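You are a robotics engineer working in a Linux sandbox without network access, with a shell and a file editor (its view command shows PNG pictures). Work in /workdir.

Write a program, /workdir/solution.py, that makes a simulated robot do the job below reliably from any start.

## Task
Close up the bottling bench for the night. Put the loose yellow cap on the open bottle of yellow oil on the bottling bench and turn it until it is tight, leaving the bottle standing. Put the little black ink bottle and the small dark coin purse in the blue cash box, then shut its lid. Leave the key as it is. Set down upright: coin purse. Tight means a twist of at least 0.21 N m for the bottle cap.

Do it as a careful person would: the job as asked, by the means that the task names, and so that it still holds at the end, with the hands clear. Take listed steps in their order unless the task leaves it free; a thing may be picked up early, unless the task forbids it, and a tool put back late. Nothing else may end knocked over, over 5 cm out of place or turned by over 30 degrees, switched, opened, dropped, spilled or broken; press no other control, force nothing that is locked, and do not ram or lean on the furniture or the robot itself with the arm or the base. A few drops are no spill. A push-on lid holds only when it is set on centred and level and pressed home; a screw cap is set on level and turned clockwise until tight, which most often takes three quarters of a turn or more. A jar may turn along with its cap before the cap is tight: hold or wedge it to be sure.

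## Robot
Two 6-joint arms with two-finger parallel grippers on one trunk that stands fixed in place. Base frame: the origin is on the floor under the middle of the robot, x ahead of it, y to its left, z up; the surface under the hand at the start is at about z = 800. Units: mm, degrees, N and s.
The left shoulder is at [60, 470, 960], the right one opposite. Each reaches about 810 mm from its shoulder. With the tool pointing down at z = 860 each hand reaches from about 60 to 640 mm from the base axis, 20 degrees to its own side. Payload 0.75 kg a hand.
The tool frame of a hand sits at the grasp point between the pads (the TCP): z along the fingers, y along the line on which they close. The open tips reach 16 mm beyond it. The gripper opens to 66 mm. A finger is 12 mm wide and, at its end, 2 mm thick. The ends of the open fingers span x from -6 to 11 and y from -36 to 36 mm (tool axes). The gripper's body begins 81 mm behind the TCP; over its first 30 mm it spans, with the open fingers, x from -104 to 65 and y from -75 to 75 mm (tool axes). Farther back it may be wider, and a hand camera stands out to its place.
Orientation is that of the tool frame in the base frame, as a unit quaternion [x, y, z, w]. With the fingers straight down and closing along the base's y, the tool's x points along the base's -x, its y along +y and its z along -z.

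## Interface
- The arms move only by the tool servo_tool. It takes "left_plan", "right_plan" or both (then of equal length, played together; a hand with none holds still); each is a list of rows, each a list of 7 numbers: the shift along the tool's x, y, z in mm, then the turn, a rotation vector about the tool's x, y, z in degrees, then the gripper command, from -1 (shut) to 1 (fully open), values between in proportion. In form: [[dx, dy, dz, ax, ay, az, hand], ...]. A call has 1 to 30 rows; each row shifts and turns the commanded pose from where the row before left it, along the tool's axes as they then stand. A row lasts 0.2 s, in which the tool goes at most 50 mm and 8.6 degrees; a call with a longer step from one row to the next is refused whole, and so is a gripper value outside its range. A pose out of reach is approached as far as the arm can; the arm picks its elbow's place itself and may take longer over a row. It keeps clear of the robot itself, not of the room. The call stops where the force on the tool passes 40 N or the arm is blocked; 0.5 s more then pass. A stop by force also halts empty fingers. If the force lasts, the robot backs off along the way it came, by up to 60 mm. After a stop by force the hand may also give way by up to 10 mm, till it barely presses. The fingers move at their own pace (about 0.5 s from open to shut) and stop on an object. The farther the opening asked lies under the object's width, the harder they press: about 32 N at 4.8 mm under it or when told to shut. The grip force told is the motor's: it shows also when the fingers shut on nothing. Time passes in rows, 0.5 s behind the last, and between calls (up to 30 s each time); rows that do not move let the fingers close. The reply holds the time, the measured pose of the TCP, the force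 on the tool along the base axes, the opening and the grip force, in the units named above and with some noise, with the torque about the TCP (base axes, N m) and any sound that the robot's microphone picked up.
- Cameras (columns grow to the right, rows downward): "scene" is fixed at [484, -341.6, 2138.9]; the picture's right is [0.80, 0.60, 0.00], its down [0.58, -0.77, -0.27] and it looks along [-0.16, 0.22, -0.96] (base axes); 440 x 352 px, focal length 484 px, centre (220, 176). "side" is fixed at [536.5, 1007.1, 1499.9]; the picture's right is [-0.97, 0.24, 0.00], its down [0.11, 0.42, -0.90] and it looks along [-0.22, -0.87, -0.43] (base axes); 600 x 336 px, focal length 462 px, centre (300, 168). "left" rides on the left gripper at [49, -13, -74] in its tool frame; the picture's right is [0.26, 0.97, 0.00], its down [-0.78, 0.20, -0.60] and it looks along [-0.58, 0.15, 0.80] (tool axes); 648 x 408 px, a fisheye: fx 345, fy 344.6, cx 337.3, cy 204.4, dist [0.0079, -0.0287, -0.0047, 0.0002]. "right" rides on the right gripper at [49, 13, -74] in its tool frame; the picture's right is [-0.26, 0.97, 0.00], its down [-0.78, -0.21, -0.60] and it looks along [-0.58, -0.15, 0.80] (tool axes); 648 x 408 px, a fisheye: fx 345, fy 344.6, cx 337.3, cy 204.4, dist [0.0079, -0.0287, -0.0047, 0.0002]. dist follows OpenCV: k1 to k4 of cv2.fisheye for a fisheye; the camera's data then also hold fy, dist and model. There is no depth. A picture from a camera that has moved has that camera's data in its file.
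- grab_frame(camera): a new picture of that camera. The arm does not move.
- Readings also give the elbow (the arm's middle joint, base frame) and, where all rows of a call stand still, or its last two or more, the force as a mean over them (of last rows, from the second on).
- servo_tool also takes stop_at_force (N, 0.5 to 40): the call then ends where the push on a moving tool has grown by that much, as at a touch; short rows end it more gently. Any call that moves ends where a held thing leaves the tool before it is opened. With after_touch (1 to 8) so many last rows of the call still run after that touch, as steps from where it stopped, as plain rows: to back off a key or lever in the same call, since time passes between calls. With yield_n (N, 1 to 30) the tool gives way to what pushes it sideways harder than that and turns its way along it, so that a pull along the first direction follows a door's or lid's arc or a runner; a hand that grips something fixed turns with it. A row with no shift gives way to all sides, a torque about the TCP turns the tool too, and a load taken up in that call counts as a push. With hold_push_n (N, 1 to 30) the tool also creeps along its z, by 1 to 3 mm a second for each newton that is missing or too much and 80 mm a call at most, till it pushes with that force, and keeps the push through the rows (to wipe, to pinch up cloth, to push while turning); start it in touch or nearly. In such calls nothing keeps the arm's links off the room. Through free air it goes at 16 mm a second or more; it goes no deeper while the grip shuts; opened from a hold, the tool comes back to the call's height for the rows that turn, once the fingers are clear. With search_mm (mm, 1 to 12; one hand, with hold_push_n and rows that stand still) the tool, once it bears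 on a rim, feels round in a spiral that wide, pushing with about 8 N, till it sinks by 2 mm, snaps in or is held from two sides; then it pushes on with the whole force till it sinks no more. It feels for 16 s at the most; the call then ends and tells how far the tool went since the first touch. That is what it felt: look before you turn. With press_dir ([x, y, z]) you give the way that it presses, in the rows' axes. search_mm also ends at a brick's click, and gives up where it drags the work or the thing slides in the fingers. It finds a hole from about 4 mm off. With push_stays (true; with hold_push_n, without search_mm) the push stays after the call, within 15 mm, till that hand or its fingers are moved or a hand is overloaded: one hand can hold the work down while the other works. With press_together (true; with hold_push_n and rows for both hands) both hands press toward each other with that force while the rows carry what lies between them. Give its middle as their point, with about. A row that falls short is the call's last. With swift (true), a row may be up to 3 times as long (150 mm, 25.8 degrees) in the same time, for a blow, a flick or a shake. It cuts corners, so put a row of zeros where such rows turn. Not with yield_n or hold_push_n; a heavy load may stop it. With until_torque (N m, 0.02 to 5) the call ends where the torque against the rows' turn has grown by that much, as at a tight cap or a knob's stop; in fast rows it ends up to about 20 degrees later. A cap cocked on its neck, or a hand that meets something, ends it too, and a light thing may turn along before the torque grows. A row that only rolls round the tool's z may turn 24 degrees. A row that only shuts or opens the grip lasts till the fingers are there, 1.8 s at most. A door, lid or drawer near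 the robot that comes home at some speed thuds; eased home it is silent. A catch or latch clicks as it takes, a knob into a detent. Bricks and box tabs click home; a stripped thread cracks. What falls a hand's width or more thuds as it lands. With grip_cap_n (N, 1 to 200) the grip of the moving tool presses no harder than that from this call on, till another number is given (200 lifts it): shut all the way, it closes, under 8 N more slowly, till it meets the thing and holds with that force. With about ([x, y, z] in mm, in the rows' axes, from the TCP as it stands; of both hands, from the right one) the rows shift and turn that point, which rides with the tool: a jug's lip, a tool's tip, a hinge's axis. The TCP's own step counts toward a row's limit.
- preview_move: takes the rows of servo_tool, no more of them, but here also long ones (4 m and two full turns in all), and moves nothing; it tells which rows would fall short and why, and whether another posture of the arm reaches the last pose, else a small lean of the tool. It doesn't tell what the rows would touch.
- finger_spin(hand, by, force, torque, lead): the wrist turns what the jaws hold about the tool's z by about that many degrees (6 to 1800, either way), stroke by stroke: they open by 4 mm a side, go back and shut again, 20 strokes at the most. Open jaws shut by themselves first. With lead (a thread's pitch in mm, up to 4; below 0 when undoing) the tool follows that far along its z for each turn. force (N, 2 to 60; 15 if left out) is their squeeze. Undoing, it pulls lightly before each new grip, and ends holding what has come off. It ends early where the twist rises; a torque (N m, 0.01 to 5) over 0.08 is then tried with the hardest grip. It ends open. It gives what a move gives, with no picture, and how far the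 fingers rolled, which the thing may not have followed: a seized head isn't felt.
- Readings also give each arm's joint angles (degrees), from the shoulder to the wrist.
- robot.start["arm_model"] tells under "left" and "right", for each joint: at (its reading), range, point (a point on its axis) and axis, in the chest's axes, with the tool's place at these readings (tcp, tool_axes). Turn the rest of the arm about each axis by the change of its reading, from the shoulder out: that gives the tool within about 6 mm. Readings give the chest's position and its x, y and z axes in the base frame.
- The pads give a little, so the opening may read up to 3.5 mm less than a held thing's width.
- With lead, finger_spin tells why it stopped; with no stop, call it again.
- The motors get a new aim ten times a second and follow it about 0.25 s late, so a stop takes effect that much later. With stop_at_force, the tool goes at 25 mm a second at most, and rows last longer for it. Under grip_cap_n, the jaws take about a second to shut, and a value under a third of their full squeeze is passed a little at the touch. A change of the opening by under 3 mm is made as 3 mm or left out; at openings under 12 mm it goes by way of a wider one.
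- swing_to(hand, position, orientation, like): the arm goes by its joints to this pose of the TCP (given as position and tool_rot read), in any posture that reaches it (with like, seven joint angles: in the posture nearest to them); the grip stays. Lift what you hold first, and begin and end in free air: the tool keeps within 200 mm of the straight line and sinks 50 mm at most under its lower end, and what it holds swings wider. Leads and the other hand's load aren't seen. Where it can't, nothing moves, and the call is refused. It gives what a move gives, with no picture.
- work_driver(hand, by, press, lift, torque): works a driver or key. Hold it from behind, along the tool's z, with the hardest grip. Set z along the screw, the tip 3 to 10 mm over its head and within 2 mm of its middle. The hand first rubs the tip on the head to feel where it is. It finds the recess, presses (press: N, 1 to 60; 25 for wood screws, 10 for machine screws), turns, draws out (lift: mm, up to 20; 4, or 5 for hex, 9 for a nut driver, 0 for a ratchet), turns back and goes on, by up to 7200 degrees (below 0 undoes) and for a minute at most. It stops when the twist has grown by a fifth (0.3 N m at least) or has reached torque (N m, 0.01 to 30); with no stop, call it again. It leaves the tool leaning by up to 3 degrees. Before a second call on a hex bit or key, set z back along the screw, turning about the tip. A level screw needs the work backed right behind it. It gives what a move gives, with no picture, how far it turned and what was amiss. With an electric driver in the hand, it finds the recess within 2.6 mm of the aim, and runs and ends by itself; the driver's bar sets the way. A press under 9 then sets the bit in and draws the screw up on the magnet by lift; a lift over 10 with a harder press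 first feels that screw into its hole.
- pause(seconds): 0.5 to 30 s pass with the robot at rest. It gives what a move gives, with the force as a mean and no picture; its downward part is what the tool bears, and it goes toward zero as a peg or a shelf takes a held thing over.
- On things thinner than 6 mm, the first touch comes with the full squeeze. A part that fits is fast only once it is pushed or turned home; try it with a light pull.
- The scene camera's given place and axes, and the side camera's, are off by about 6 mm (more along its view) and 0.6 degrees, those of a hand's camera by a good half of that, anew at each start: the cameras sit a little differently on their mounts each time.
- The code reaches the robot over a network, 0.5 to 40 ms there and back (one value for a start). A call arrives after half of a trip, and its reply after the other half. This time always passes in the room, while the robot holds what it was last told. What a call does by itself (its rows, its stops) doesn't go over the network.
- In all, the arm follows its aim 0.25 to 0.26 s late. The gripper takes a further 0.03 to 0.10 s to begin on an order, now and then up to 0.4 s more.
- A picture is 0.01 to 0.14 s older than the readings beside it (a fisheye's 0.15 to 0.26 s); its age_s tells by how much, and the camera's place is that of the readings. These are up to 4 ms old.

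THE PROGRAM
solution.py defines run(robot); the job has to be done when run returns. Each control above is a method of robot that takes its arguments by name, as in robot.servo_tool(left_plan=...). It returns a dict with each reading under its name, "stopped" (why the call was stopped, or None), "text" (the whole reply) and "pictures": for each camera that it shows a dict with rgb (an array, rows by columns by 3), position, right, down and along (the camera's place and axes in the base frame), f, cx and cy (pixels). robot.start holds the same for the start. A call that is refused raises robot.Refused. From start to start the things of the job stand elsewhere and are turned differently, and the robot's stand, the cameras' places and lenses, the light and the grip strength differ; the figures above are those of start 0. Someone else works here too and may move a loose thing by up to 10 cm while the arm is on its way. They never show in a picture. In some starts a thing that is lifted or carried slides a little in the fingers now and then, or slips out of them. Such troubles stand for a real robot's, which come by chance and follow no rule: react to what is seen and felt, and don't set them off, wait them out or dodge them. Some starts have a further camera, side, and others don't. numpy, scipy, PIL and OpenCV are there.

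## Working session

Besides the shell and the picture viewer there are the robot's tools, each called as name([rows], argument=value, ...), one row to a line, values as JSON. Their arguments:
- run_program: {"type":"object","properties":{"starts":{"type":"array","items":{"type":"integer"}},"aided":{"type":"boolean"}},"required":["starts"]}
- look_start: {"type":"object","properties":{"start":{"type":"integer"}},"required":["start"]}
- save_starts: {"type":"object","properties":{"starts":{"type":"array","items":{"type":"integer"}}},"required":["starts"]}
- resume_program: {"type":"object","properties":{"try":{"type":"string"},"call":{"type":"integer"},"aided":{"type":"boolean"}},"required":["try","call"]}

Start 0 reads:
clock: 0.0
left_position: [276.7, 88.8, 1130.8]
left_tool_rot: [0.0, 1.0, 0.006, -0.004]
left_ft_force: [-0.4, 0.1, 0.1]
left_ft_torque: [-0.01, 0.0, 0.01]
left_grip_width: 66.0
left_finger_force: 0.0
left_joint angles: [60.4, 21.0, 0.0, 47.2, 0.0, 112.7, 60.3]
left_elbow: [141.0, 328.0, 1219.0]
right_position: [264.4, -119.4, 1131.1]
right_tool_rot: [0.001, 1.0, -0.005, -0.002]
right_ft_force: [0.6, -0.1, -0.4]
right_ft_torque: [-0.01, -0.01, 0.03]
right_grip_width: 66.0
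right_finger_force: 0.0
right_joint angles: [59.8, 12.3, 0.0, 60.2, 0.0, 108.2, 59.8]
right_elbow: [120.8, -365.1, 1240.0]
chest position: [0.1, 0.2, 960.1]
chest axes: [[1.0, 0.0, 0.0], [0.0, 1.0, 0.0], [0.0, 0.0, 1.0]]
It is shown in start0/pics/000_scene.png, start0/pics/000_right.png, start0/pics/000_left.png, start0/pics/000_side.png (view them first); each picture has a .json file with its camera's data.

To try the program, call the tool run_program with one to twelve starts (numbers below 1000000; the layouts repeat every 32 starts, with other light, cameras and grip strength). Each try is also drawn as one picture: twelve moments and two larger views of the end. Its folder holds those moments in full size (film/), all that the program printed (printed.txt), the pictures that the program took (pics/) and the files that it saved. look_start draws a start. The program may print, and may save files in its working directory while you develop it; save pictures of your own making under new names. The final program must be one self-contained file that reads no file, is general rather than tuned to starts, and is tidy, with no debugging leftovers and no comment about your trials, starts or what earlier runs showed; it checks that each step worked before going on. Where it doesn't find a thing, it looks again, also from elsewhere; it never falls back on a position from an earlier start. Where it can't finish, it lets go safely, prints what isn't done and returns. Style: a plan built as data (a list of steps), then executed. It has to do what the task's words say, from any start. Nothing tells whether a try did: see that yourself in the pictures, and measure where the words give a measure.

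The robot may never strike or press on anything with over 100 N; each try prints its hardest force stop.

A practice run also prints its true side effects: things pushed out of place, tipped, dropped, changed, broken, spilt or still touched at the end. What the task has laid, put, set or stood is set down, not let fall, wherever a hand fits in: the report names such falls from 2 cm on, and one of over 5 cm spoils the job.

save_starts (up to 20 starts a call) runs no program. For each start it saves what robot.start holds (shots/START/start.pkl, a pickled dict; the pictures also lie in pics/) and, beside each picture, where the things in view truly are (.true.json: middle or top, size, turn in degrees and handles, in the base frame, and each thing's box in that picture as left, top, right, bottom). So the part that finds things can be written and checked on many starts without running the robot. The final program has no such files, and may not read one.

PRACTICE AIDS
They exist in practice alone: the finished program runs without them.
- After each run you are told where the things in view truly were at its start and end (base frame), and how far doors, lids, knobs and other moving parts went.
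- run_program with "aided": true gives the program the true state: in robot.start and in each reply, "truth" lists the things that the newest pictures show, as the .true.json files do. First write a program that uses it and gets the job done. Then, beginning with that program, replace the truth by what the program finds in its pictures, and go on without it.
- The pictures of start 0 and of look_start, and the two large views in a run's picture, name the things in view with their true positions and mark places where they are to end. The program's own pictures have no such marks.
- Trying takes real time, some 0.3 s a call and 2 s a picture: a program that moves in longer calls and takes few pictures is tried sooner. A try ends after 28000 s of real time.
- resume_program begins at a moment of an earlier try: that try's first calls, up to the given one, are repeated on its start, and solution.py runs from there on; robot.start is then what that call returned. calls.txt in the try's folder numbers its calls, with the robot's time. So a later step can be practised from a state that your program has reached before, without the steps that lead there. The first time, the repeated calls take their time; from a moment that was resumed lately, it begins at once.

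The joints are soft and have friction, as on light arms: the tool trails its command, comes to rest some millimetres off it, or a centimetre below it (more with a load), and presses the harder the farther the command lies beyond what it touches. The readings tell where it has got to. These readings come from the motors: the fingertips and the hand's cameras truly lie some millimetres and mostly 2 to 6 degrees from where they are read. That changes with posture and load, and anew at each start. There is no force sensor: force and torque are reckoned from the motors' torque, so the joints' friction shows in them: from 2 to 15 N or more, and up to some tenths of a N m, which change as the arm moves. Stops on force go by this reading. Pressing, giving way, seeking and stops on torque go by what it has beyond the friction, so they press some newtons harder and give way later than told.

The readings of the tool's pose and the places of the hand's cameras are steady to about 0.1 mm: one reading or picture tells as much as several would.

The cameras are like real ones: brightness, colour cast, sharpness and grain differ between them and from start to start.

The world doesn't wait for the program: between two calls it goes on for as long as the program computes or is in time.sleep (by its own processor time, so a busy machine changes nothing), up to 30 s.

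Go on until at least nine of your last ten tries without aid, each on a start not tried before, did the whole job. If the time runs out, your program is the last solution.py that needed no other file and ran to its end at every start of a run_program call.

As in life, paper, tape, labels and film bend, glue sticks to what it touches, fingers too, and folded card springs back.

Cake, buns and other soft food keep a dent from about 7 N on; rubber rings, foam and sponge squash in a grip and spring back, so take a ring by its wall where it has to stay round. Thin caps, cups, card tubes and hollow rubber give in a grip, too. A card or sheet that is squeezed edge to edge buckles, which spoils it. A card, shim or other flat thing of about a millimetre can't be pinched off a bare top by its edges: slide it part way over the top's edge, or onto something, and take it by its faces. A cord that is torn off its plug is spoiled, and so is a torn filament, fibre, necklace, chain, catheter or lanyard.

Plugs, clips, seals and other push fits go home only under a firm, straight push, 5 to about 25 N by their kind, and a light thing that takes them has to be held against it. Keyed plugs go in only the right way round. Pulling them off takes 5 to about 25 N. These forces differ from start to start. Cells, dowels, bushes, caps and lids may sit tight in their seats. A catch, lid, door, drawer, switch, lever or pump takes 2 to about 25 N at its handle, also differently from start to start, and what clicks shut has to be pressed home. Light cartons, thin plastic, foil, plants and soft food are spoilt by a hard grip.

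```bash
cd /workdir; ls -laR . | head -50; cat start0/pics/*.json; nproc; free -g; python3 -c "import cv2, scipy, numpy; print(cv2.__version__, scipy.__version__, numpy.__version__)"; pip list 2>/dev/null
```

```text
.:
total 16
drwxr-xr-x  4 agent agent 4096 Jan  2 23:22 .
drwxr-xr-x 22 root  root  4096 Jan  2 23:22 ..
drwxr-xr-x  2 agent agent 4096 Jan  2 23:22 pics
drwxr-xr-x  3 agent agent 4096 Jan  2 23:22 start0

./pics:
total 8
drwxr-xr-x 2 agent agent 4096 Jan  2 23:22 .
drwxr-xr-x 4 agent agent 4096 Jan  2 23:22 ..

./start0:
total 12
drwxr-xr-x 3 agent agent 4096 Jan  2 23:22 .
drwxr-xr-x 4 agent agent 4096 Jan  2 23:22 ..
drwxr-xr-x 2 agent agent 4096 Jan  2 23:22 pics

./start0/pics:
total 1340
drwxr-xr-x 2 agent agent   4096 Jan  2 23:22 .
drwxr-xr-x 3 agent agent   4096 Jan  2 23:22 ..
-rw-r--r-- 1 agent agent    270 Jan  1  1970 000_left.json
-rw-r--r-- 1 agent agent 357983 Jan  1  1970 000_left.png
-rw-r--r-- 1 agent agent    276 Jan  1  1970 000_right.json
-rw-r--r-- 1 agent agent 374319 Jan  1  1970 000_right.png
-rw-r--r-- 1 agent agent    195 Jan  1  1970 000_scene.json
-rw-r--r-- 1 agent agent 285381 Jan  1  1970 000_scene.png
-rw-r--r-- 1 agent agent    195 Jan  1  1970 000_side.json
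-rw-r--r-- 1 agent agent 321357 Jan  1  1970 000_side.png
{"position": [228.3, 76.0, 1205.0], "right": [-0.2543, 0.9671, 0.0132], "down": [0.7799, 0.197, 0.5941], "along": [0.572, 0.1614, -0.8043], "f": 345.0, "cx": 337.3, "cy": 204.4, "fy": 344.6, "dist": [0.0079, -0.0287, -0.0047, 0.0002], "model": "fisheye", "age_s": 0.172}{"position": [217.3, -106.4, 1204.3], "right": [0.2581, 0.9661, -0.0115], "down": [0.7787, -0.2009, 0.5944], "along": [0.5719, -0.1623, -0.8041], "f": 345.0, "cx": 337.3, "cy": 204.4, "fy": 344.6, "dist": [0.0079, -0.0287, -0.0047, 0.0002], "model": "fisheye", "age_s": 0.183}{"position": [484.0, -341.6, 2138.9], "right": [0.7973, 0.6036, 0.0], "down": [0.5812, -0.7677, -0.2701], "along": [-0.163, 0.2153, -0.9628], "f": 483.6, "cx": 220.0, "cy": 176.0, "age_s": 0.092}{"position": [536.5, 1007.1, 1499.9], "right": [-0.97, 0.2433, 0.0], "down": [0.1054, 0.4203, -0.9013], "along": [-0.2192, -0.8742, -0.4333], "f": 461.6, "cx": 300.0, "cy": 168.0, "age_s": 0.096}2
               total        used        free      shared  buff/cache   available
Mem:               3           0           3           0           0           3
Swap:              0           0           0
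4.12.0 1.16.1 2.3.5
```

View /workdir/start0/pics/000_scene.png

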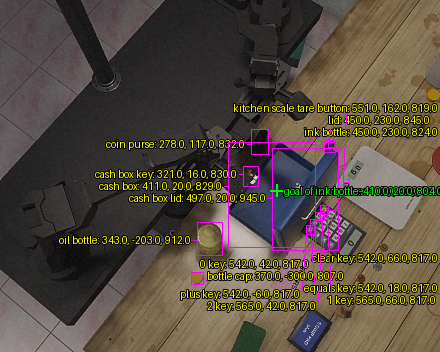

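View /workdir/start0/pics/000_right.png

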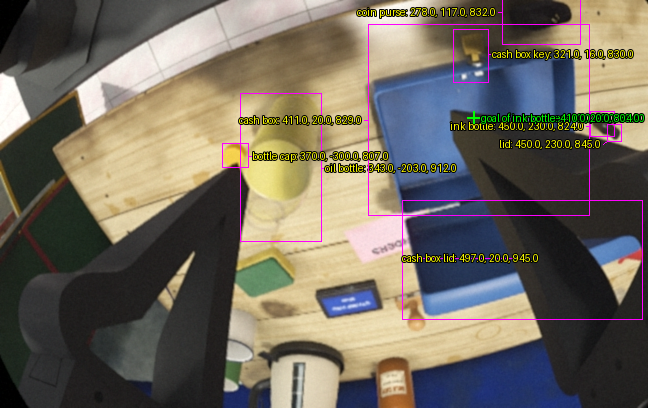

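View /workdir/start0/pics/000_left.png

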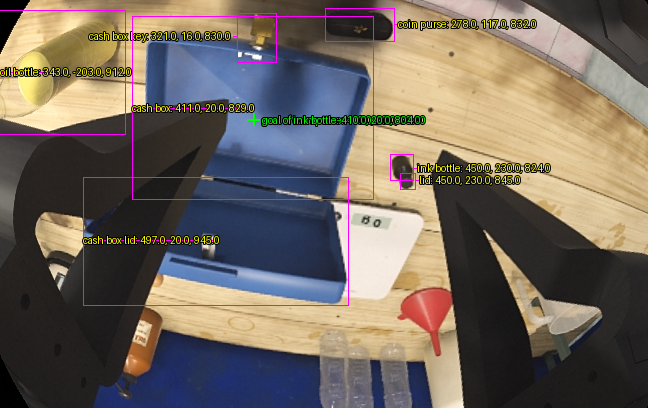

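View /workdir/start0/pics/000_side.png

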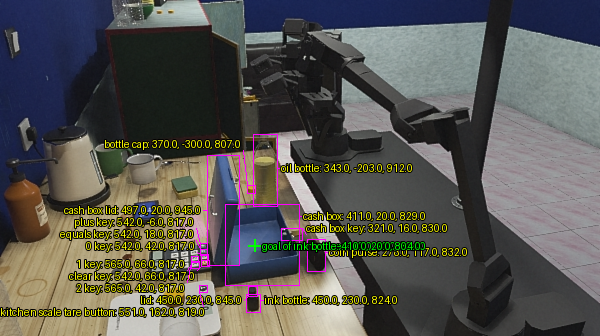

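save_starts(starts=[0,1,2,3,4,5,6,7,8,9,10,11,12,13,14,15,16,17,18,19])

```text
shots/0: start.pkl, pics/000_scene.true.json, pics/000_right.true.json, pics/000_left.true.json, pics/000_side.true.json
start 1: the simulator could not run this start; take another
shots/2: start.pkl, pics/000_scene.true.json, pics/000_right.true.json, pics/000_left.true.json, pics/000_side.true.json
shots/3: start.pkl, pics/000_scene.true.json, pics/000_right.true.json, pics/000_left.true.json, pics/000_side.true.json
shots/4: start.pkl, pics/000_scene.true.json, pics/000_right.true.json, pics/000_left.true.json, pics/000_side.true.json
shots/5: start.pkl, pics/000_scene.true.json, pics/000_right.true.json, pics/000_left.true.json, pics/000_side.true.json
shots/6: start.pkl, pics/000_scene.true.json, pics/000_right.true.json, pics/000_left.true.json, pics/000_side.true.json
shots/7: start.pkl, pics/000_scene.true.json, pics/000_right.true.json, pics/000_left.true.json, pics/000_side.true.json
shots/8: start.pkl, pics/000_scene.true.json, pics/000_right.true.json, pics/000_left.true.json, pics/000_side.true.json
shots/9: start.pkl, pics/000_scene.true.json, pics/000_right.true.json, pics/000_left.true.json, pics/000_side.true.json
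shots/10: start.pkl, pics/000_scene.true.json, pics/000_right.true.json, pics/000_left.true.json, pics/000_side.true.json
shots/11: start.pkl, pics/000_scene.true.json, pics/000_right.true.json, pics/000_left.true.json, pics/000_side.true.json
shots/12: start.pkl, pics/000_scene.true.json, pics/000_right.true.json, pics/000_left.true.json, pics/000_side.true.json
shots/13: start.pkl, pics/000_scene.true.json, pics/000_right.true.json, pics/000_left.true.json, pics/000_side.true.json
shots/14: start.pkl, pics/000_scene.true.json, pics/000_right.true.json, pics/000_left.true.json, pics/000_side.true.json
shots/15: start.pkl, pics/000_scene.true.json, pics/000_right.true.json, pics/000_left.true.json, pics/000_side.true.json
shots/16: start.pkl, pics/000_scene.true.json, pics/000_right.true.json, pics/000_left.true.json, pics/000_side.true.json
shots/17: start.pkl, pics/000_scene.true.json, pics/000_right.true.json, pics/000_left.true.json, pics/000_side.true.json
shots/18: start.pkl, pics/000_scene.true.json, pics/000_right.true.json, pics/000_left.true.json, pics/000_side.true.json
shots/19: start.pkl, pics/000_scene.true.json, pics/000_right.true.json, pics/000_left.true.json, pics/000_side.true.json
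```

```bash
cd /workdir; ls -R shots | head -40; cat shots/0/pics/*scene*.true.json
```

```text
shots:
0
10
11
12
13
14
15
16
17
18
19
2
3
4
5
6
7
8
9

shots/0:
pics
start.pkl

shots/0/pics:
000_left.json
000_left.png
000_left.true.json
000_right.json
000_right.png
000_right.true.json
000_scene.json
000_scene.png
000_scene.true.json
000_side.json
000_side.png
000_side.true.json

shots/10:
{"time_s": 0.0, "things": [{"name": "oil bottle", "centre": [343.0, -203.0, 912.0], "size": [63.0, 60.0, 224.0], "yaw": -93.0, "tilt": 0, "foot_top_z": [800.0, 1024.0], "box": [197, 222, 222, 255]}, {"name": "coin purse", "centre": [278.0, 117.0, 832.0], "size": [70.0, 26.0, 65.0], "yaw": -82.0, "tilt": 0, "foot_top_z": [800.0, 865.0], "box": [251, 129, 268, 154]}, {"name": "cash box", "top": [410.0, 20.0, 804.0], "size": [244.0, 162.0], "yaw": -90.0}, {"name": "ink bottle", "centre": [450.0, 230.0, 824.0], "size": [27.0, 27.0, 48.0], "yaw": -90.0, "tilt": 0, "foot_top_z": [800.0, 848.0], "box": [324, 142, 335, 152]}, {"name": "cash box lid", "centre": [497.0, 20.0, 945.0], "handles": [[460.0, 20.0, 1025.0]], "moves": "turns", "axis": [0.0, 1.0, 0.0], "pivot": [496.0, 20.0, 855.0], "now": 76.0, "shut_open": [0.0, 105.0], "box": [272, 148, 338, 250]}, {"name": "cash box key", "centre": [321.0, 16.0, 830.0], "handles": [[301.0, 20.0, 832.0]], "moves": "turns", "axis": [1.0, 0.0, 0.0], "pivot": [326.0, 20.0, 832.0], "now": 90.0, "shut_open": [0.0, 90.0], "box": [243, 166, 258, 186]}, {"name": "cash box", "centre": [411.0, 20.0, 829.0], "size": [250.0, 177.0, 58.0], "yaw": -90.0, "tilt": 0, "foot_top_z": [800.0, 858.0], "box": [228, 142, 315, 247]}, {"name": "lid", "centre": [450.0, 230.0, 845.0], "size": [18.0, 18.0, 12.0], "yaw": -90.0, "tilt": 0, "foot_top_z": [839.0, 851.0], "box": [328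, 140, 335, 147]}, {"name": "bottle cap", "centre": [370.0, -300.0, 807.0], "size": [31.0, 31.0, 15.0], "yaw": -90.0, "tilt": 0, "foot_top_z": [800.0, 815.0], "box": [191, 272, 203, 284]}, {"name": "clear key", "centre": [542.0, 66.0, 817.0], "handles": [[542.0, 66.0, 819.0]], "moves": "slides", "axis": [0.0, 0.0, -1.0], "now": -0.0, "shut_open": [0.0, 2.0], "box": [320, 205, 328, 214]}, {"name": "0 key", "centre": [542.0, 42.0, 817.0], "handles": [[542.0, 42.0, 819.0]], "moves": "slides", "axis": [0.0, 0.0, -1.0], "now": -0.0, "shut_open": [0.0, 2.0], "box": [315, 212, 324, 220]}, {"name": "equals key", "centre": [542.0, 18.0, 817.0], "handles": [[542.0, 18.0, 819.0]], "moves": "slides", "axis": [0.0, 0.0, -1.0], "now": -0.0, "shut_open": [0.0, 2.0], "box": [310, 219, 319, 227]}, {"name": "plus key", "centre": [542.0, -6.0, 817.0], "handles": [[542.0, -6.0, 819.0]], "moves": "slides", "axis": [0.0, 0.0, -1.0], "now": -0.0, "shut_open": [0.0, 2.0], "box": [306, 225, 314, 234]}, {"name": "kitchen scale tare button", "centre": [551.0, 162.0, 819.0], "handles": [[551.0, 162.0, 821.0]], "moves": "slides", "axis": [0.0, 0.0, -1.0], "now": -0.0, "shut_open": [0.0, 2.0], "box": [343, 182, 349, 188]}, {"name": "1 key", "centre": [565.0, 66.0, 817.0], "handles": [[565.0, 66.0, 819.0]], "moves": "slides", "axis": [0.0, 0.0, -1.0], "now": -0.0, "shut_open": [0.0, 2.0], "box": [327, 210, 335, 219]}, {"name": "2 key", "centre": [565.0, 42.0, 817.0], "handles": [[565.0, 42.0, 819.0]], "moves": "slides", "axis": [0.0, 0.0, -1.0], "now": -0.0, "shut_open": [0.0, 2.0], "box": [322, 217, 331, 225]}]}
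```

save_starts(starts=[20,21,22,23,24,25,26,27,28,29,30,31,32,33,34,35,36,37,38,39])

```text
shots/20: start.pkl, pics/000_scene.true.json, pics/000_right.true.json, pics/000_left.true.json, pics/000_side.true.json
shots/21: start.pkl, pics/000_scene.true.json, pics/000_right.true.json, pics/000_left.true.json, pics/000_side.true.json
shots/22: start.pkl, pics/000_scene.true.json, pics/000_right.true.json, pics/000_left.true.json, pics/000_side.true.json
shots/23: start.pkl, pics/000_scene.true.json, pics/000_right.true.json, pics/000_left.true.json, pics/000_side.true.json
shots/24: start.pkl, pics/000_scene.true.json, pics/000_right.true.json, pics/000_left.true.json, pics/000_side.true.json
shots/25: start.pkl, pics/000_scene.true.json, pics/000_right.true.json, pics/000_left.true.json, pics/000_side.true.json
shots/26: start.pkl, pics/000_scene.true.json, pics/000_right.true.json, pics/000_left.true.json, pics/000_side.true.json
shots/27: start.pkl, pics/000_scene.true.json, pics/000_right.true.json, pics/000_left.true.json, pics/000_side.true.json
shots/28: start.pkl, pics/000_scene.true.json, pics/000_right.true.json, pics/000_left.true.json, pics/000_side.true.json
shots/29: start.pkl, pics/000_scene.true.json, pics/000_right.true.json, pics/000_left.true.json, pics/000_side.true.json
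shots/30: start.pkl, pics/000_scene.true.json, pics/000_right.true.json, pics/000_left.true.json, pics/000_side.true.json
shots/31: start.pkl, pics/000_scene.true.json, pics/000_right.true.json, pics/000_left.true.json, pics/000_side.true.json
shots/32: start.pkl, pics/000_scene.true.json, pics/000_right.true.json, pics/000_left.true.json, pics/000_side.true.json
start 33: the simulator could not run this start; take another
shots/34: start.pkl, pics/000_scene.true.json, pics/000_right.true.json, pics/000_left.true.json, pics/000_side.true.json
shots/35: start.pkl, pics/000_scene.true.json, pics/000_right.true.json, pics/000_left.true.json, pics/000_side.true.json
shots/36: start.pkl, pics/000_scene.true.json, pics/000_right.true.json, pics/000_left.true.json, pics/000_side.true.json
shots/37: start.pkl, pics/000_scene.true.json, pics/000_right.true.json, pics/000_left.true.json, pics/000_side.true.json
shots/38: start.pkl, pics/000_scene.true.json, pics/000_right.true.json, pics/000_left.true.json, pics/000_side.true.json
shots/39: start.pkl, pics/000_scene.true.json, pics/000_right.true.json, pics/000_left.true.json, pics/000_side.true.json
```

```bash
cd /workdir; cat > lst.py <<'E'
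import json,glob,os,pickle
for s in sorted(int(x) for x in os.listdir('shots')):
    T={}
    for f in glob.glob(f'shots/{s}/pics/*.true.json'):
        for t in json.load(open(f))['things']:
            k=t['name']+('_top' if 'top' in t else '')
            T[k]=t
    o=f'{s:3d} side={int(os.path.exists(f"shots/{s}/pics/000_side.png"))}'
    for k in ['oil bottle','bottle cap','ink bottle','coin purse','cash box']:
        t=T.get(k)
        o+=f" |{k[:4]} "+(f"{[int(v) for v in t['centre']]} {[int(v) for v in t['size']]} {t['yaw']:.0f}" if t else 'none')
    t=T['cash box lid']; o+=f" lid {t['now']} {t['shut_open']} key {T['cash box key']['now']}"
    print(o)
st=pickle.load(open('shots/0/start.pkl','rb'))
for k,v in st.items():
    if k!='pictures': print(k,':',v)
print(st['pictures'].keys(), {k:v for k,v in st['pictures']['left'].items() if k!='rgb'})
E
python3 lst.py
```

```text
  0 side=1 |oil  [343, -203, 912] [63, 60, 224] -93 |bott [370, -300, 807] [31, 31, 15] -90 |ink  [450, 230, 824] [27, 27, 48] -90 |coin [278, 117, 832] [70, 26, 65] -82 |cash [411, 20, 829] [250, 177, 58] -90 lid 76.0 [0.0, 105.0] key 90.0
  2 side=1 |oil  [287, -323, 912] [63, 60, 224] -159 |bott [370, -350, 807] [31, 31, 15] -90 |ink  [450, 180, 824] [27, 27, 48] -90 |coin [400, 275, 832] [70, 26, 65] -99 |cash [371, -20, 829] [250, 177, 58] -80 lid 76.0 [0.0, 105.0] key 90.0
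  3 side=1 |oil  [362, -218, 912] [63, 60, 224] -14 |bott [420, -350, 807] [31, 31, 15] -90 |ink  [500, 180, 824] [27, 27, 48] -90 |coin [337, 247, 832] [70, 26, 65] -158 |cash [418, -45, 829] [250, 177, 58] -8 lid 76.0 [0.0, 105.0] key 90.0
  4 side=1 |oil  [439, -237, 912] [63, 60, 224] 3 |bott [420, -300, 807] [31, 31, 15] -90 |ink  [500, 230, 824] [27, 27, 48] -90 |coin [380, 221, 832] [70, 26, 65] 141 |cash [403, -12, 829] [250, 177, 58] -127 lid 76.0 [0.0, 105.0] key 90.0
  5 side=1 |oil  [577, -212, 912] [63, 60, 224] 162 |bott none |ink  [550, 280, 824] [27, 27, 48] -90 |coin [477, 212, 832] [70, 26, 65] -178 |cash [433, 24, 829] [250, 177, 58] -113 lid 76.0 [0.0, 105.0] key 90.0
  6 side=1 |oil  [389, -364, 912] [63, 60, 224] 81 |bott [690, 370, 1020] [31, 31, 15] 30 |ink  [550, 180, 824] [27, 27, 48] -90 |coin [373, 120, 832] [70, 26, 65] 7 |cash [445, -43, 829] [250, 177, 58] -91 lid 76.0 [0.0, 105.0] key 90.0
  7 side=1 |oil  [499, -218, 912] [63, 60, 224] 98 |bott [420, -300, 807] [31, 31, 15] -90 |ink  [500, 230, 824] [27, 27, 48] -90 |coin [367, 262, 832] [70, 26, 65] -45 |cash [412, -23, 829] [250, 177, 58] 78 lid 76.0 [0.0, 105.0] key 90.0
  8 side=1 |oil  [344, -317, 912] [63, 60, 224] 52 |bott [420, -300, 807] [31, 31, 15] -90 |ink  [500, 230, 824] [27, 27, 48] -90 |coin [478, 302, 832] [70, 26, 65] -151 |cash [389, 49, 829] [250, 177, 58] 10 lid 76.0 [0.0, 105.0] key 90.0
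  9 side=1 |oil  [380, -243, 912] [63, 60, 224] -117 |bott [470, -250, 807] [31, 31, 15] -90 |ink  [550, 280, 824] [27, 27, 48] -90 |coin [488, 334, 832] [70, 26, 65] -44 |cash [489, 81, 829] [250, 177, 58] 81 lid 76.0 [0.0, 105.0] key 90.0
 10 side=1 |oil  [492, -329, 912] [63, 60, 224] 77 |bott [420, -300, 807] [31, 31, 15] -90 |ink  [500, 230, 824] [27, 27, 48] -90 |coin [351, 323, 832] [70, 26, 65] -96 |cash [401, -12, 829] [250, 177, 58] -127 lid 76.0 [0.0, 105.0] key 90.0
 11 side=1 |oil  [355, -116, 912] [63, 60, 224] -26 |bott [420, -250, 807] [31, 31, 15] -90 |ink  [500, 280, 824] [27, 27, 48] -90 |coin [335, 268, 832] [70, 26, 65] 24 |cash [405, 52, 829] [250, 177, 58] -172 lid 76.0 [0.0, 105.0] key 90.0
 12 side=1 |oil  [457, -222, 912] [63, 60, 224] 32 |bott [420, -350, 807] [31, 31, 15] -90 |ink  [500, 180, 824] [27, 27, 48] -90 |coin [381, 195, 832] [70, 26, 65] 63 |cash [420, -17, 829] [250, 177, 58] 85 lid 76.0 [0.0, 105.0] key 90.0
 13 side=1 |oil  [393, -180, 912] [63, 60, 224] 118 |bott [420, -250, 807] [31, 31, 15] -90 |ink  [500, 280, 824] [27, 27, 48] -90 |coin [378, 303, 832] [70, 26, 65] 56 |cash [431, 68, 829] [250, 177, 58] -179 lid 76.0 [0.0, 105.0] key 90.0
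 14 side=1 |oil  [378, -183, 912] [63, 60, 224] -94 |bott [420, -300, 807] [31, 31, 15] -90 |ink  [500, 230, 824] [27, 27, 48] -90 |coin [307, 230, 832] [70, 26, 65] -96 |cash [416, 21, 829] [250, 177, 58] 172 lid 76.0 [0.0, 105.0] key 90.0
 15 side=1 |oil  [381, -135, 912] [63, 60, 224] 13 |bott [370, -300, 807] [31, 31, 15] -90 |ink  [450, 230, 824] [27, 27, 48] -90 |coin [370, 232, 832] [70, 26, 65] -140 |cash [338, 61, 829] [250, 177, 58] 174 lid 76.0 [0.0, 105.0] key 90.0
 16 side=1 |oil  [401, -274, 912] [63, 60, 224] 48 |bott [420, -350, 807] [31, 31, 15] -90 |ink  [500, 180, 824] [27, 27, 48] -90 |coin [323, 93, 832] [70, 26, 65] -83 |cash [460, -30, 829] [250, 177, 58] -90 lid 76.0 [0.0, 105.0] key 90.0
 17 side=1 |oil  [514, -268, 912] [63, 60, 224] 102 |bott [420, -300, 807] [31, 31, 15] -90 |ink  [500, 230, 824] [27, 27, 48] -90 |coin [337, 210, 832] [70, 26, 65] 166 |cash [411, -70, 829] [250, 177, 58] 163 lid 76.0 [0.0, 105.0] key 90.0
 18 side=1 |oil  [418, -185, 912] [63, 60, 224] -92 |bott [470, -300, 807] [31, 31, 15] -90 |ink  [550, 230, 824] [27, 27, 48] -90 |coin [400, 206, 832] [70, 26, 65] -111 |cash [459, 65, 829] [250, 177, 58] -179 lid 76.0 [0.0, 105.0] key 90.0
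 19 side=1 |oil  [459, -197, 912] [63, 60, 224] 82 |bott [470, -300, 807] [31, 31, 15] -90 |ink  [550, 230, 824] [27, 27, 48] -90 |coin [509, 327, 832] [70, 26, 65] 8 |cash [462, -15, 829] [250, 177, 58] -10 lid 76.0 [0.0, 105.0] key 90.0
 20 side=1 |oil  [534, -247, 912] [63, 60, 224] -69 |bott none |ink  [500, 280, 824] [27, 27, 48] -90 |coin [495, 342, 832] [70, 26, 65] -50 |cash [457, 20, 829] [250, 177, 58] 87 lid 76.0 [0.0, 105.0] key 90.0
 21 side=1 |oil  [501, -360, 912] [63, 60, 224] 106 |bott [420, -300, 807] [31, 31, 15] -90 |ink  [500, 230, 824] [27, 27, 48] -90 |coin [412, 262, 832] [70, 26, 65] -41 |cash [381, -35, 829] [250, 177, 58] 81 lid 76.0 [0.0, 105.0] key 90.0
 22 side=1 |oil  [487, -299, 912] [63, 60, 224] -88 |bott [370, -300, 807] [31, 31, 15] -90 |ink  [450, 230, 824] [27, 27, 48] -90 |coin [451, 293, 832] [70, 26, 65] 8 |cash [356, 18, 829] [250, 177, 58] 46 lid 76.0 [0.0, 105.0] key 90.0
 23 side=1 |oil  [492, -294, 912] [63, 60, 224] -26 |bott [420, -250, 807] [31, 31, 15] -90 |ink  [500, 280, 824] [27, 27, 48] -90 |coin [325, 342, 832] [70, 26, 65] 177 |cash [395, 34, 829] [250, 177, 58] -124 lid 76.0 [0.0, 105.0] key 90.0
 24 side=1 |oil  [493, -267, 912] [63, 60, 224] 28 |bott none |ink  [500, 230, 824] [27, 27, 48] -90 |coin [466, 314, 832] [70, 26, 65] 54 |cash [435, -12, 829] [250, 177, 58] 108 lid 76.0 [0.0, 105.0] key 90.0
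 25 side=1 |oil  [493, -281, 912] [63, 60, 224] -106 |bott [420, -250, 807] [31, 31, 15] -90 |ink  [500, 280, 824] [27, 27, 48] -90 |coin [483, 383, 832] [70, 26, 65] 98 |cash [428, 54, 829] [250, 177, 58] 105 lid 76.0 [0.0, 105.0] key 90.0
 26 side=1 |oil  [332, -139, 912] [63, 60, 224] -92 |bott [420, -250, 807] [31, 31, 15] -90 |ink  [500, 280, 824] [27, 27, 48] -90 |coin [427, 295, 832] [70, 26, 65] -41 |cash [362, 57, 829] [250, 177, 58] -93 lid 76.0 [0.0, 105.0] key 90.0
 27 side=1 |oil  [528, -232, 912] [63, 60, 224] 88 |bott [420, -300, 807] [31, 31, 15] -90 |ink  [500, 230, 824] [27, 27, 48] -90 |coin [361, 220, 832] [70, 26, 65] 113 |cash [413, 48, 829] [250, 177, 58] -166 lid 76.0 [0.0, 105.0] key 90.0
 28 side=1 |oil  [507, -162, 912] [63, 60, 224] 61 |bott [420, -250, 807] [31, 31, 15] -90 |ink  [500, 280, 824] [27, 27, 48] -90 |coin [386, 227, 832] [70, 26, 65] -166 |cash [406, 45, 829] [250, 177, 58] -84 lid 76.0 [0.0, 105.0] key 90.0
 29 side=1 |oil  [551, -181, 912] [63, 60, 224] -29 |bott none |ink  [500, 280, 824] [27, 27, 48] -90 |coin [337, 252, 832] [70, 26, 65] 141 |cash [446, 14, 829] [250, 177, 58] -98 lid 76.0 [0.0, 105.0] key 90.0
 30 side=1 |oil  [411, -251, 912] [63, 60, 224] 9 |bott [370, -350, 807] [31, 31, 15] -90 |ink  [450, 180, 824] [27, 27, 48] -90 |coin [299, 93, 832] [70, 26, 65] 175 |cash [369, -91, 829] [250, 177, 58] -12 lid 76.0 [0.0, 105.0] key 90.0
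 31 side=1 |oil  [507, -350, 912] [63, 60, 224] 167 |bott [420, -300, 807] [31, 31, 15] -90 |ink  [500, 230, 824] [27, 27, 48] -90 |coin [312, 213, 832] [70, 26, 65] 115 |cash [421, 8, 829] [250, 177, 58] 95 lid 76.0 [0.0, 105.0] key 90.0
 32 side=1 |oil  [343, -203, 912] [63, 60, 224] -93 |bott [370, -300, 807] [31, 31, 15] -90 |ink  [450, 230, 824] [27, 27, 48] -90 |coin [278, 117, 832] [70, 26, 65] -82 |cash [411, 20, 829] [250, 177, 58] -90 lid 76.0 [0.0, 105.0] key 90.0
 34 side=1 |oil  [287, -323, 912] [63, 60, 224] -159 |bott [370, -350, 807] [31, 31, 15] -90 |ink  [450, 180, 824] [27, 27, 48] -90 |coin [400, 275, 832] [70, 26, 65] -99 |cash [371, -20, 829] [250, 177, 58] -80 lid 76.0 [0.0, 105.0] key 90.0
 35 side=1 |oil  [362, -218, 912] [63, 60, 224] -14 |bott [420, -350, 807] [31, 31, 15] -90 |ink  [500, 180, 824] [27, 27, 48] -90 |coin [337, 247, 832] [70, 26, 65] -158 |cash [418, -45, 829] [250, 177, 58] -8 lid 76.0 [0.0, 105.0] key 90.0
 36 side=1 |oil  [439, -237, 912] [63, 60, 224] 3 |bott [420, -300, 807] [31, 31, 15] -90 |ink  [500, 230, 824] [27, 27, 48] -90 |coin [380, 221, 832] [70, 26, 65] 141 |cash [403, -12, 829] [250, 177, 58] -127 lid 76.0 [0.0, 105.0] key 90.0
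 37 side=1 |oil  [577, -212, 912] [63, 60, 224] 162 |bott none |ink  [550, 280, 824] [27, 27, 48] -90 |coin [477, 212, 832] [70, 26, 65] -178 |cash [433, 24, 829] [250, 177, 58] -113 lid 76.0 [0.0, 105.0] key 90.0
 38 side=1 |oil  [389, -364, 912] [63, 60, 224] 81 |bott [470, -350, 807] [31, 31, 15] -90 |ink  [550, 180, 824] [27, 27, 48] -90 |coin [373, 120, 832] [70, 26, 65] 7 |cash [445, -43, 829] [250, 177, 58] -91 lid 76.0 [0.0, 105.0] key 90.0
 39 side=1 |oil  [499, -218, 912] [63, 60, 224] 98 |bott [420, -300, 807] [31, 31, 15] -90 |ink  [500, 230, 824] [27, 27, 48] -90 |coin [367, 262, 832] [70, 26, 65] -45 |cash [412, -23, 829] [250, 177, 58] 78 lid 76.0 [0.0, 105.0] key 90.0
stopped : None
text : clock: 0.0
left_position: [276.7, 88.8, 1130.8]
left_tool_rot: [0.0, 1.0, 0.006, -0.004]
left_ft_force: [-0.4, 0.1, 0.1]
left_ft_torque: [-0.01, 0.0, 0.01]
left_grip_width: 66.0
left_finger_force: 0.0
left_joint angles: [60.4, 21.0, 0.0, 47.2, 0.0, 112.7, 60.3]
left_elbow: [141.0, 328.0, 1219.0]
right_position: [264.4, -119.4, 1131.1]
right_tool_rot: [0.001, 1.0, -0.005, -0.002]
right_ft_force: [0.6, -0.1, -0.4]
right_ft_torque: [-0.01, -0.01, 0.03]
right_grip_width: 66.0
right_finger_force: 0.0
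right_joint angles: [59.8, 12.3, 0.0, 60.2, 0.0, 108.2, 59.8]
right_elbow: [120.8, -365.1, 1240.0]
chest position: [0.1, 0.2, 960.1]
chest axes: [[1.0, 0.0, 0.0], [0.0, 1.0, 0.0], [0.0, 0.0, 1.0]]
clock : 0.0
left_position : [276.7, 88.8, 1130.8]
left_tool_rot : [0.0, 1.0, 0.006, -0.004]
left_ft_force : [-0.4, 0.1, 0.1]
left_ft_torque : [-0.01, 0.0, 0.01]
left_grip_width : 66.0
left_finger_force : 0.0
left_joint angles : [60.4, 21.0, 0.0, 47.2, 0.0, 112.7, 60.3]
left_elbow : [141.0, 328.0, 1219.0]
right_position : [264.4, -119.4, 1131.1]
right_tool_rot : [0.001, 1.0, -0.005, -0.002]
right_ft_force : [0.6, -0.1, -0.4]
right_ft_torque : [-0.01, -0.01, 0.03]
right_grip_width : 66.0
right_finger_force : 0.0
right_joint angles : [59.8, 12.3, 0.0, 60.2, 0.0, 108.2, 59.8]
right_elbow : [120.8, -365.1, 1240.0]
chest position : [0.1, 0.2, 960.1]
chest axes : [[1.0, 0.0, 0.0], [0.0, 1.0, 0.0], [0.0, 0.0, 1.0]]
arm_model : {'left': {'at': [60.38, 20.95, 0.0, 47.2, 0.04, 112.71, 60.31], 'range': [[-175.0, 175.0], [-104.0, 70.0], [0.0, 0.0], [2.0, 178.0], [-175.0, 175.0], [-105.0, 126.0], [-175.0, 175.0]], 'point': [[60.0, 470.0, -48.0], [60.0, 470.0, 0.0], [60.0, 470.0, 0.0], [140.5, 328.4, 258.9], [232.3, 167.0, 333.3], [278.1, 86.3, 370.5], [277.3, 87.7, 265.8]], 'axis': [[0.0, 0.0, -1.0], [0.8693, 0.4942, 0.0], [0.0, 0.0, 0.0], [0.8693, 0.4942, 0.0], [-0.4587, 0.8069, -0.3721], [0.8694, 0.494, -0.0006], [0.008, -0.0128, 0.9999]], 'slides': [False, False, False, False, False, False, False], 'tcp': [276.6, 88.9, 170.8], 'tool_axes': [[-1.0, 0.0006, 0.0072], [0.0007, 0.9999, 0.0128], [-0.0072, 0.0128, -0.9999]]}, 'right': {'at': [59.76, 12.29, 0.0, 60.18, 0.05, 108.2, 59.81], 'range': [[-175.0, 175.0], [-104.0, 70.0], [0.0, 0.0], [2.0, 178.0], [-175.0, 175.0], [-105.0, 126.0], [-175.0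, 175.0]], 'point': [[60.0, -470.0, -48.1], [60.0, -470.0, 0.0], [60.0, -470.0, 0.0], [121.5, -364.6, 280.5], [217.5, -199.8, 340.7], [265.5, -117.4, 370.8], [264.8, -118.5, 266.1]], 'axis': [[0.0, 0.0, 1.0], [-0.8639, 0.5036, 0.0], [0.0, 0.0, 0.0], [-0.8639, 0.5036, 0.0], [0.4802, 0.8238, 0.3012], [-0.864, 0.5034, 0.0008], [-0.0066, -0.0098, -0.9999]], 'slides': [False, False, False, False, False, False, False], 'tcp': [264.3, -119.4, 171.1], 'tool_axes': [[-1.0, 0.0014, 0.0058], [0.0013, 1.0, -0.0098], [-0.0058, -0.0098, -0.9999]]}}
dict_keys(['scene', 'right', 'left', 'side']) {'position': array([ 228.3,   76. , 1205. ]), 'right': array([-0.2543,  0.9671,  0.0132]), 'down': array([0.7799, 0.197 , 0.5941]), 'along': array([ 0.572 ,  0.1614, -0.8043]), 'f': 345.0, 'cx': 337.3, 'cy': 204.4, 'fy': 344.6, 'dist': array([ 0.0079, -0.0287, -0.0047,  0.0002]), 'model': 'fisheye', 'age_s': 0.172}
```

```bash
cd /workdir; mkdir -p v; cat > mont.py <<'E'
import sys,cv2,numpy as np
def mont(ims,cols,out,labels=None,scale=1):
    ims=[cv2.imread(i) if isinstance(i,str) else i for i in ims]
    if scale!=1: ims=[cv2.resize(i,None,fx=scale,fy=scale,interpolation=cv2.INTER_CUBIC if scale>1 else cv2.INTER_AREA) for i in ims]
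    h=max(i.shape[0] for i in ims); w=max(i.shape[1] for i in ims)
    rows=-(-len(ims)//cols)
    M=np.zeros((rows*h,cols*w,3),np.uint8)
    for k,i in enumerate(ims):
        i=i.copy()
        if i.ndim==2: i=cv2.cvtColor(i,cv2.COLOR_GRAY2BGR)
        if labels: cv2.putText(i,str(labels[k]),(4,16),0,.55,(0,255,255),2)
        M[k//cols*h:k//cols*h+i.shape[0],k%cols*w:k%cols*w+i.shape[1]]=i
    cv2.imwrite(out,M)
if __name__=='__main__':
    cam=sys.argv[1]; ss=sys.argv[4:]
    mont([f'shots/{s}/pics/000_{cam}.png' for s in ss],int(sys.argv[2]),sys.argv[3],ss)
E
python3 mont.py scene 4 v/a.png 0 2 3 4 5 6 7 8 9 10 11 12 13 14 15 16; python3 mont.py scene 4 v/b.png 17 18 19 20 21 22 23 24 25 26 27 28 29 30 31 32
```

```text
(no output)
```

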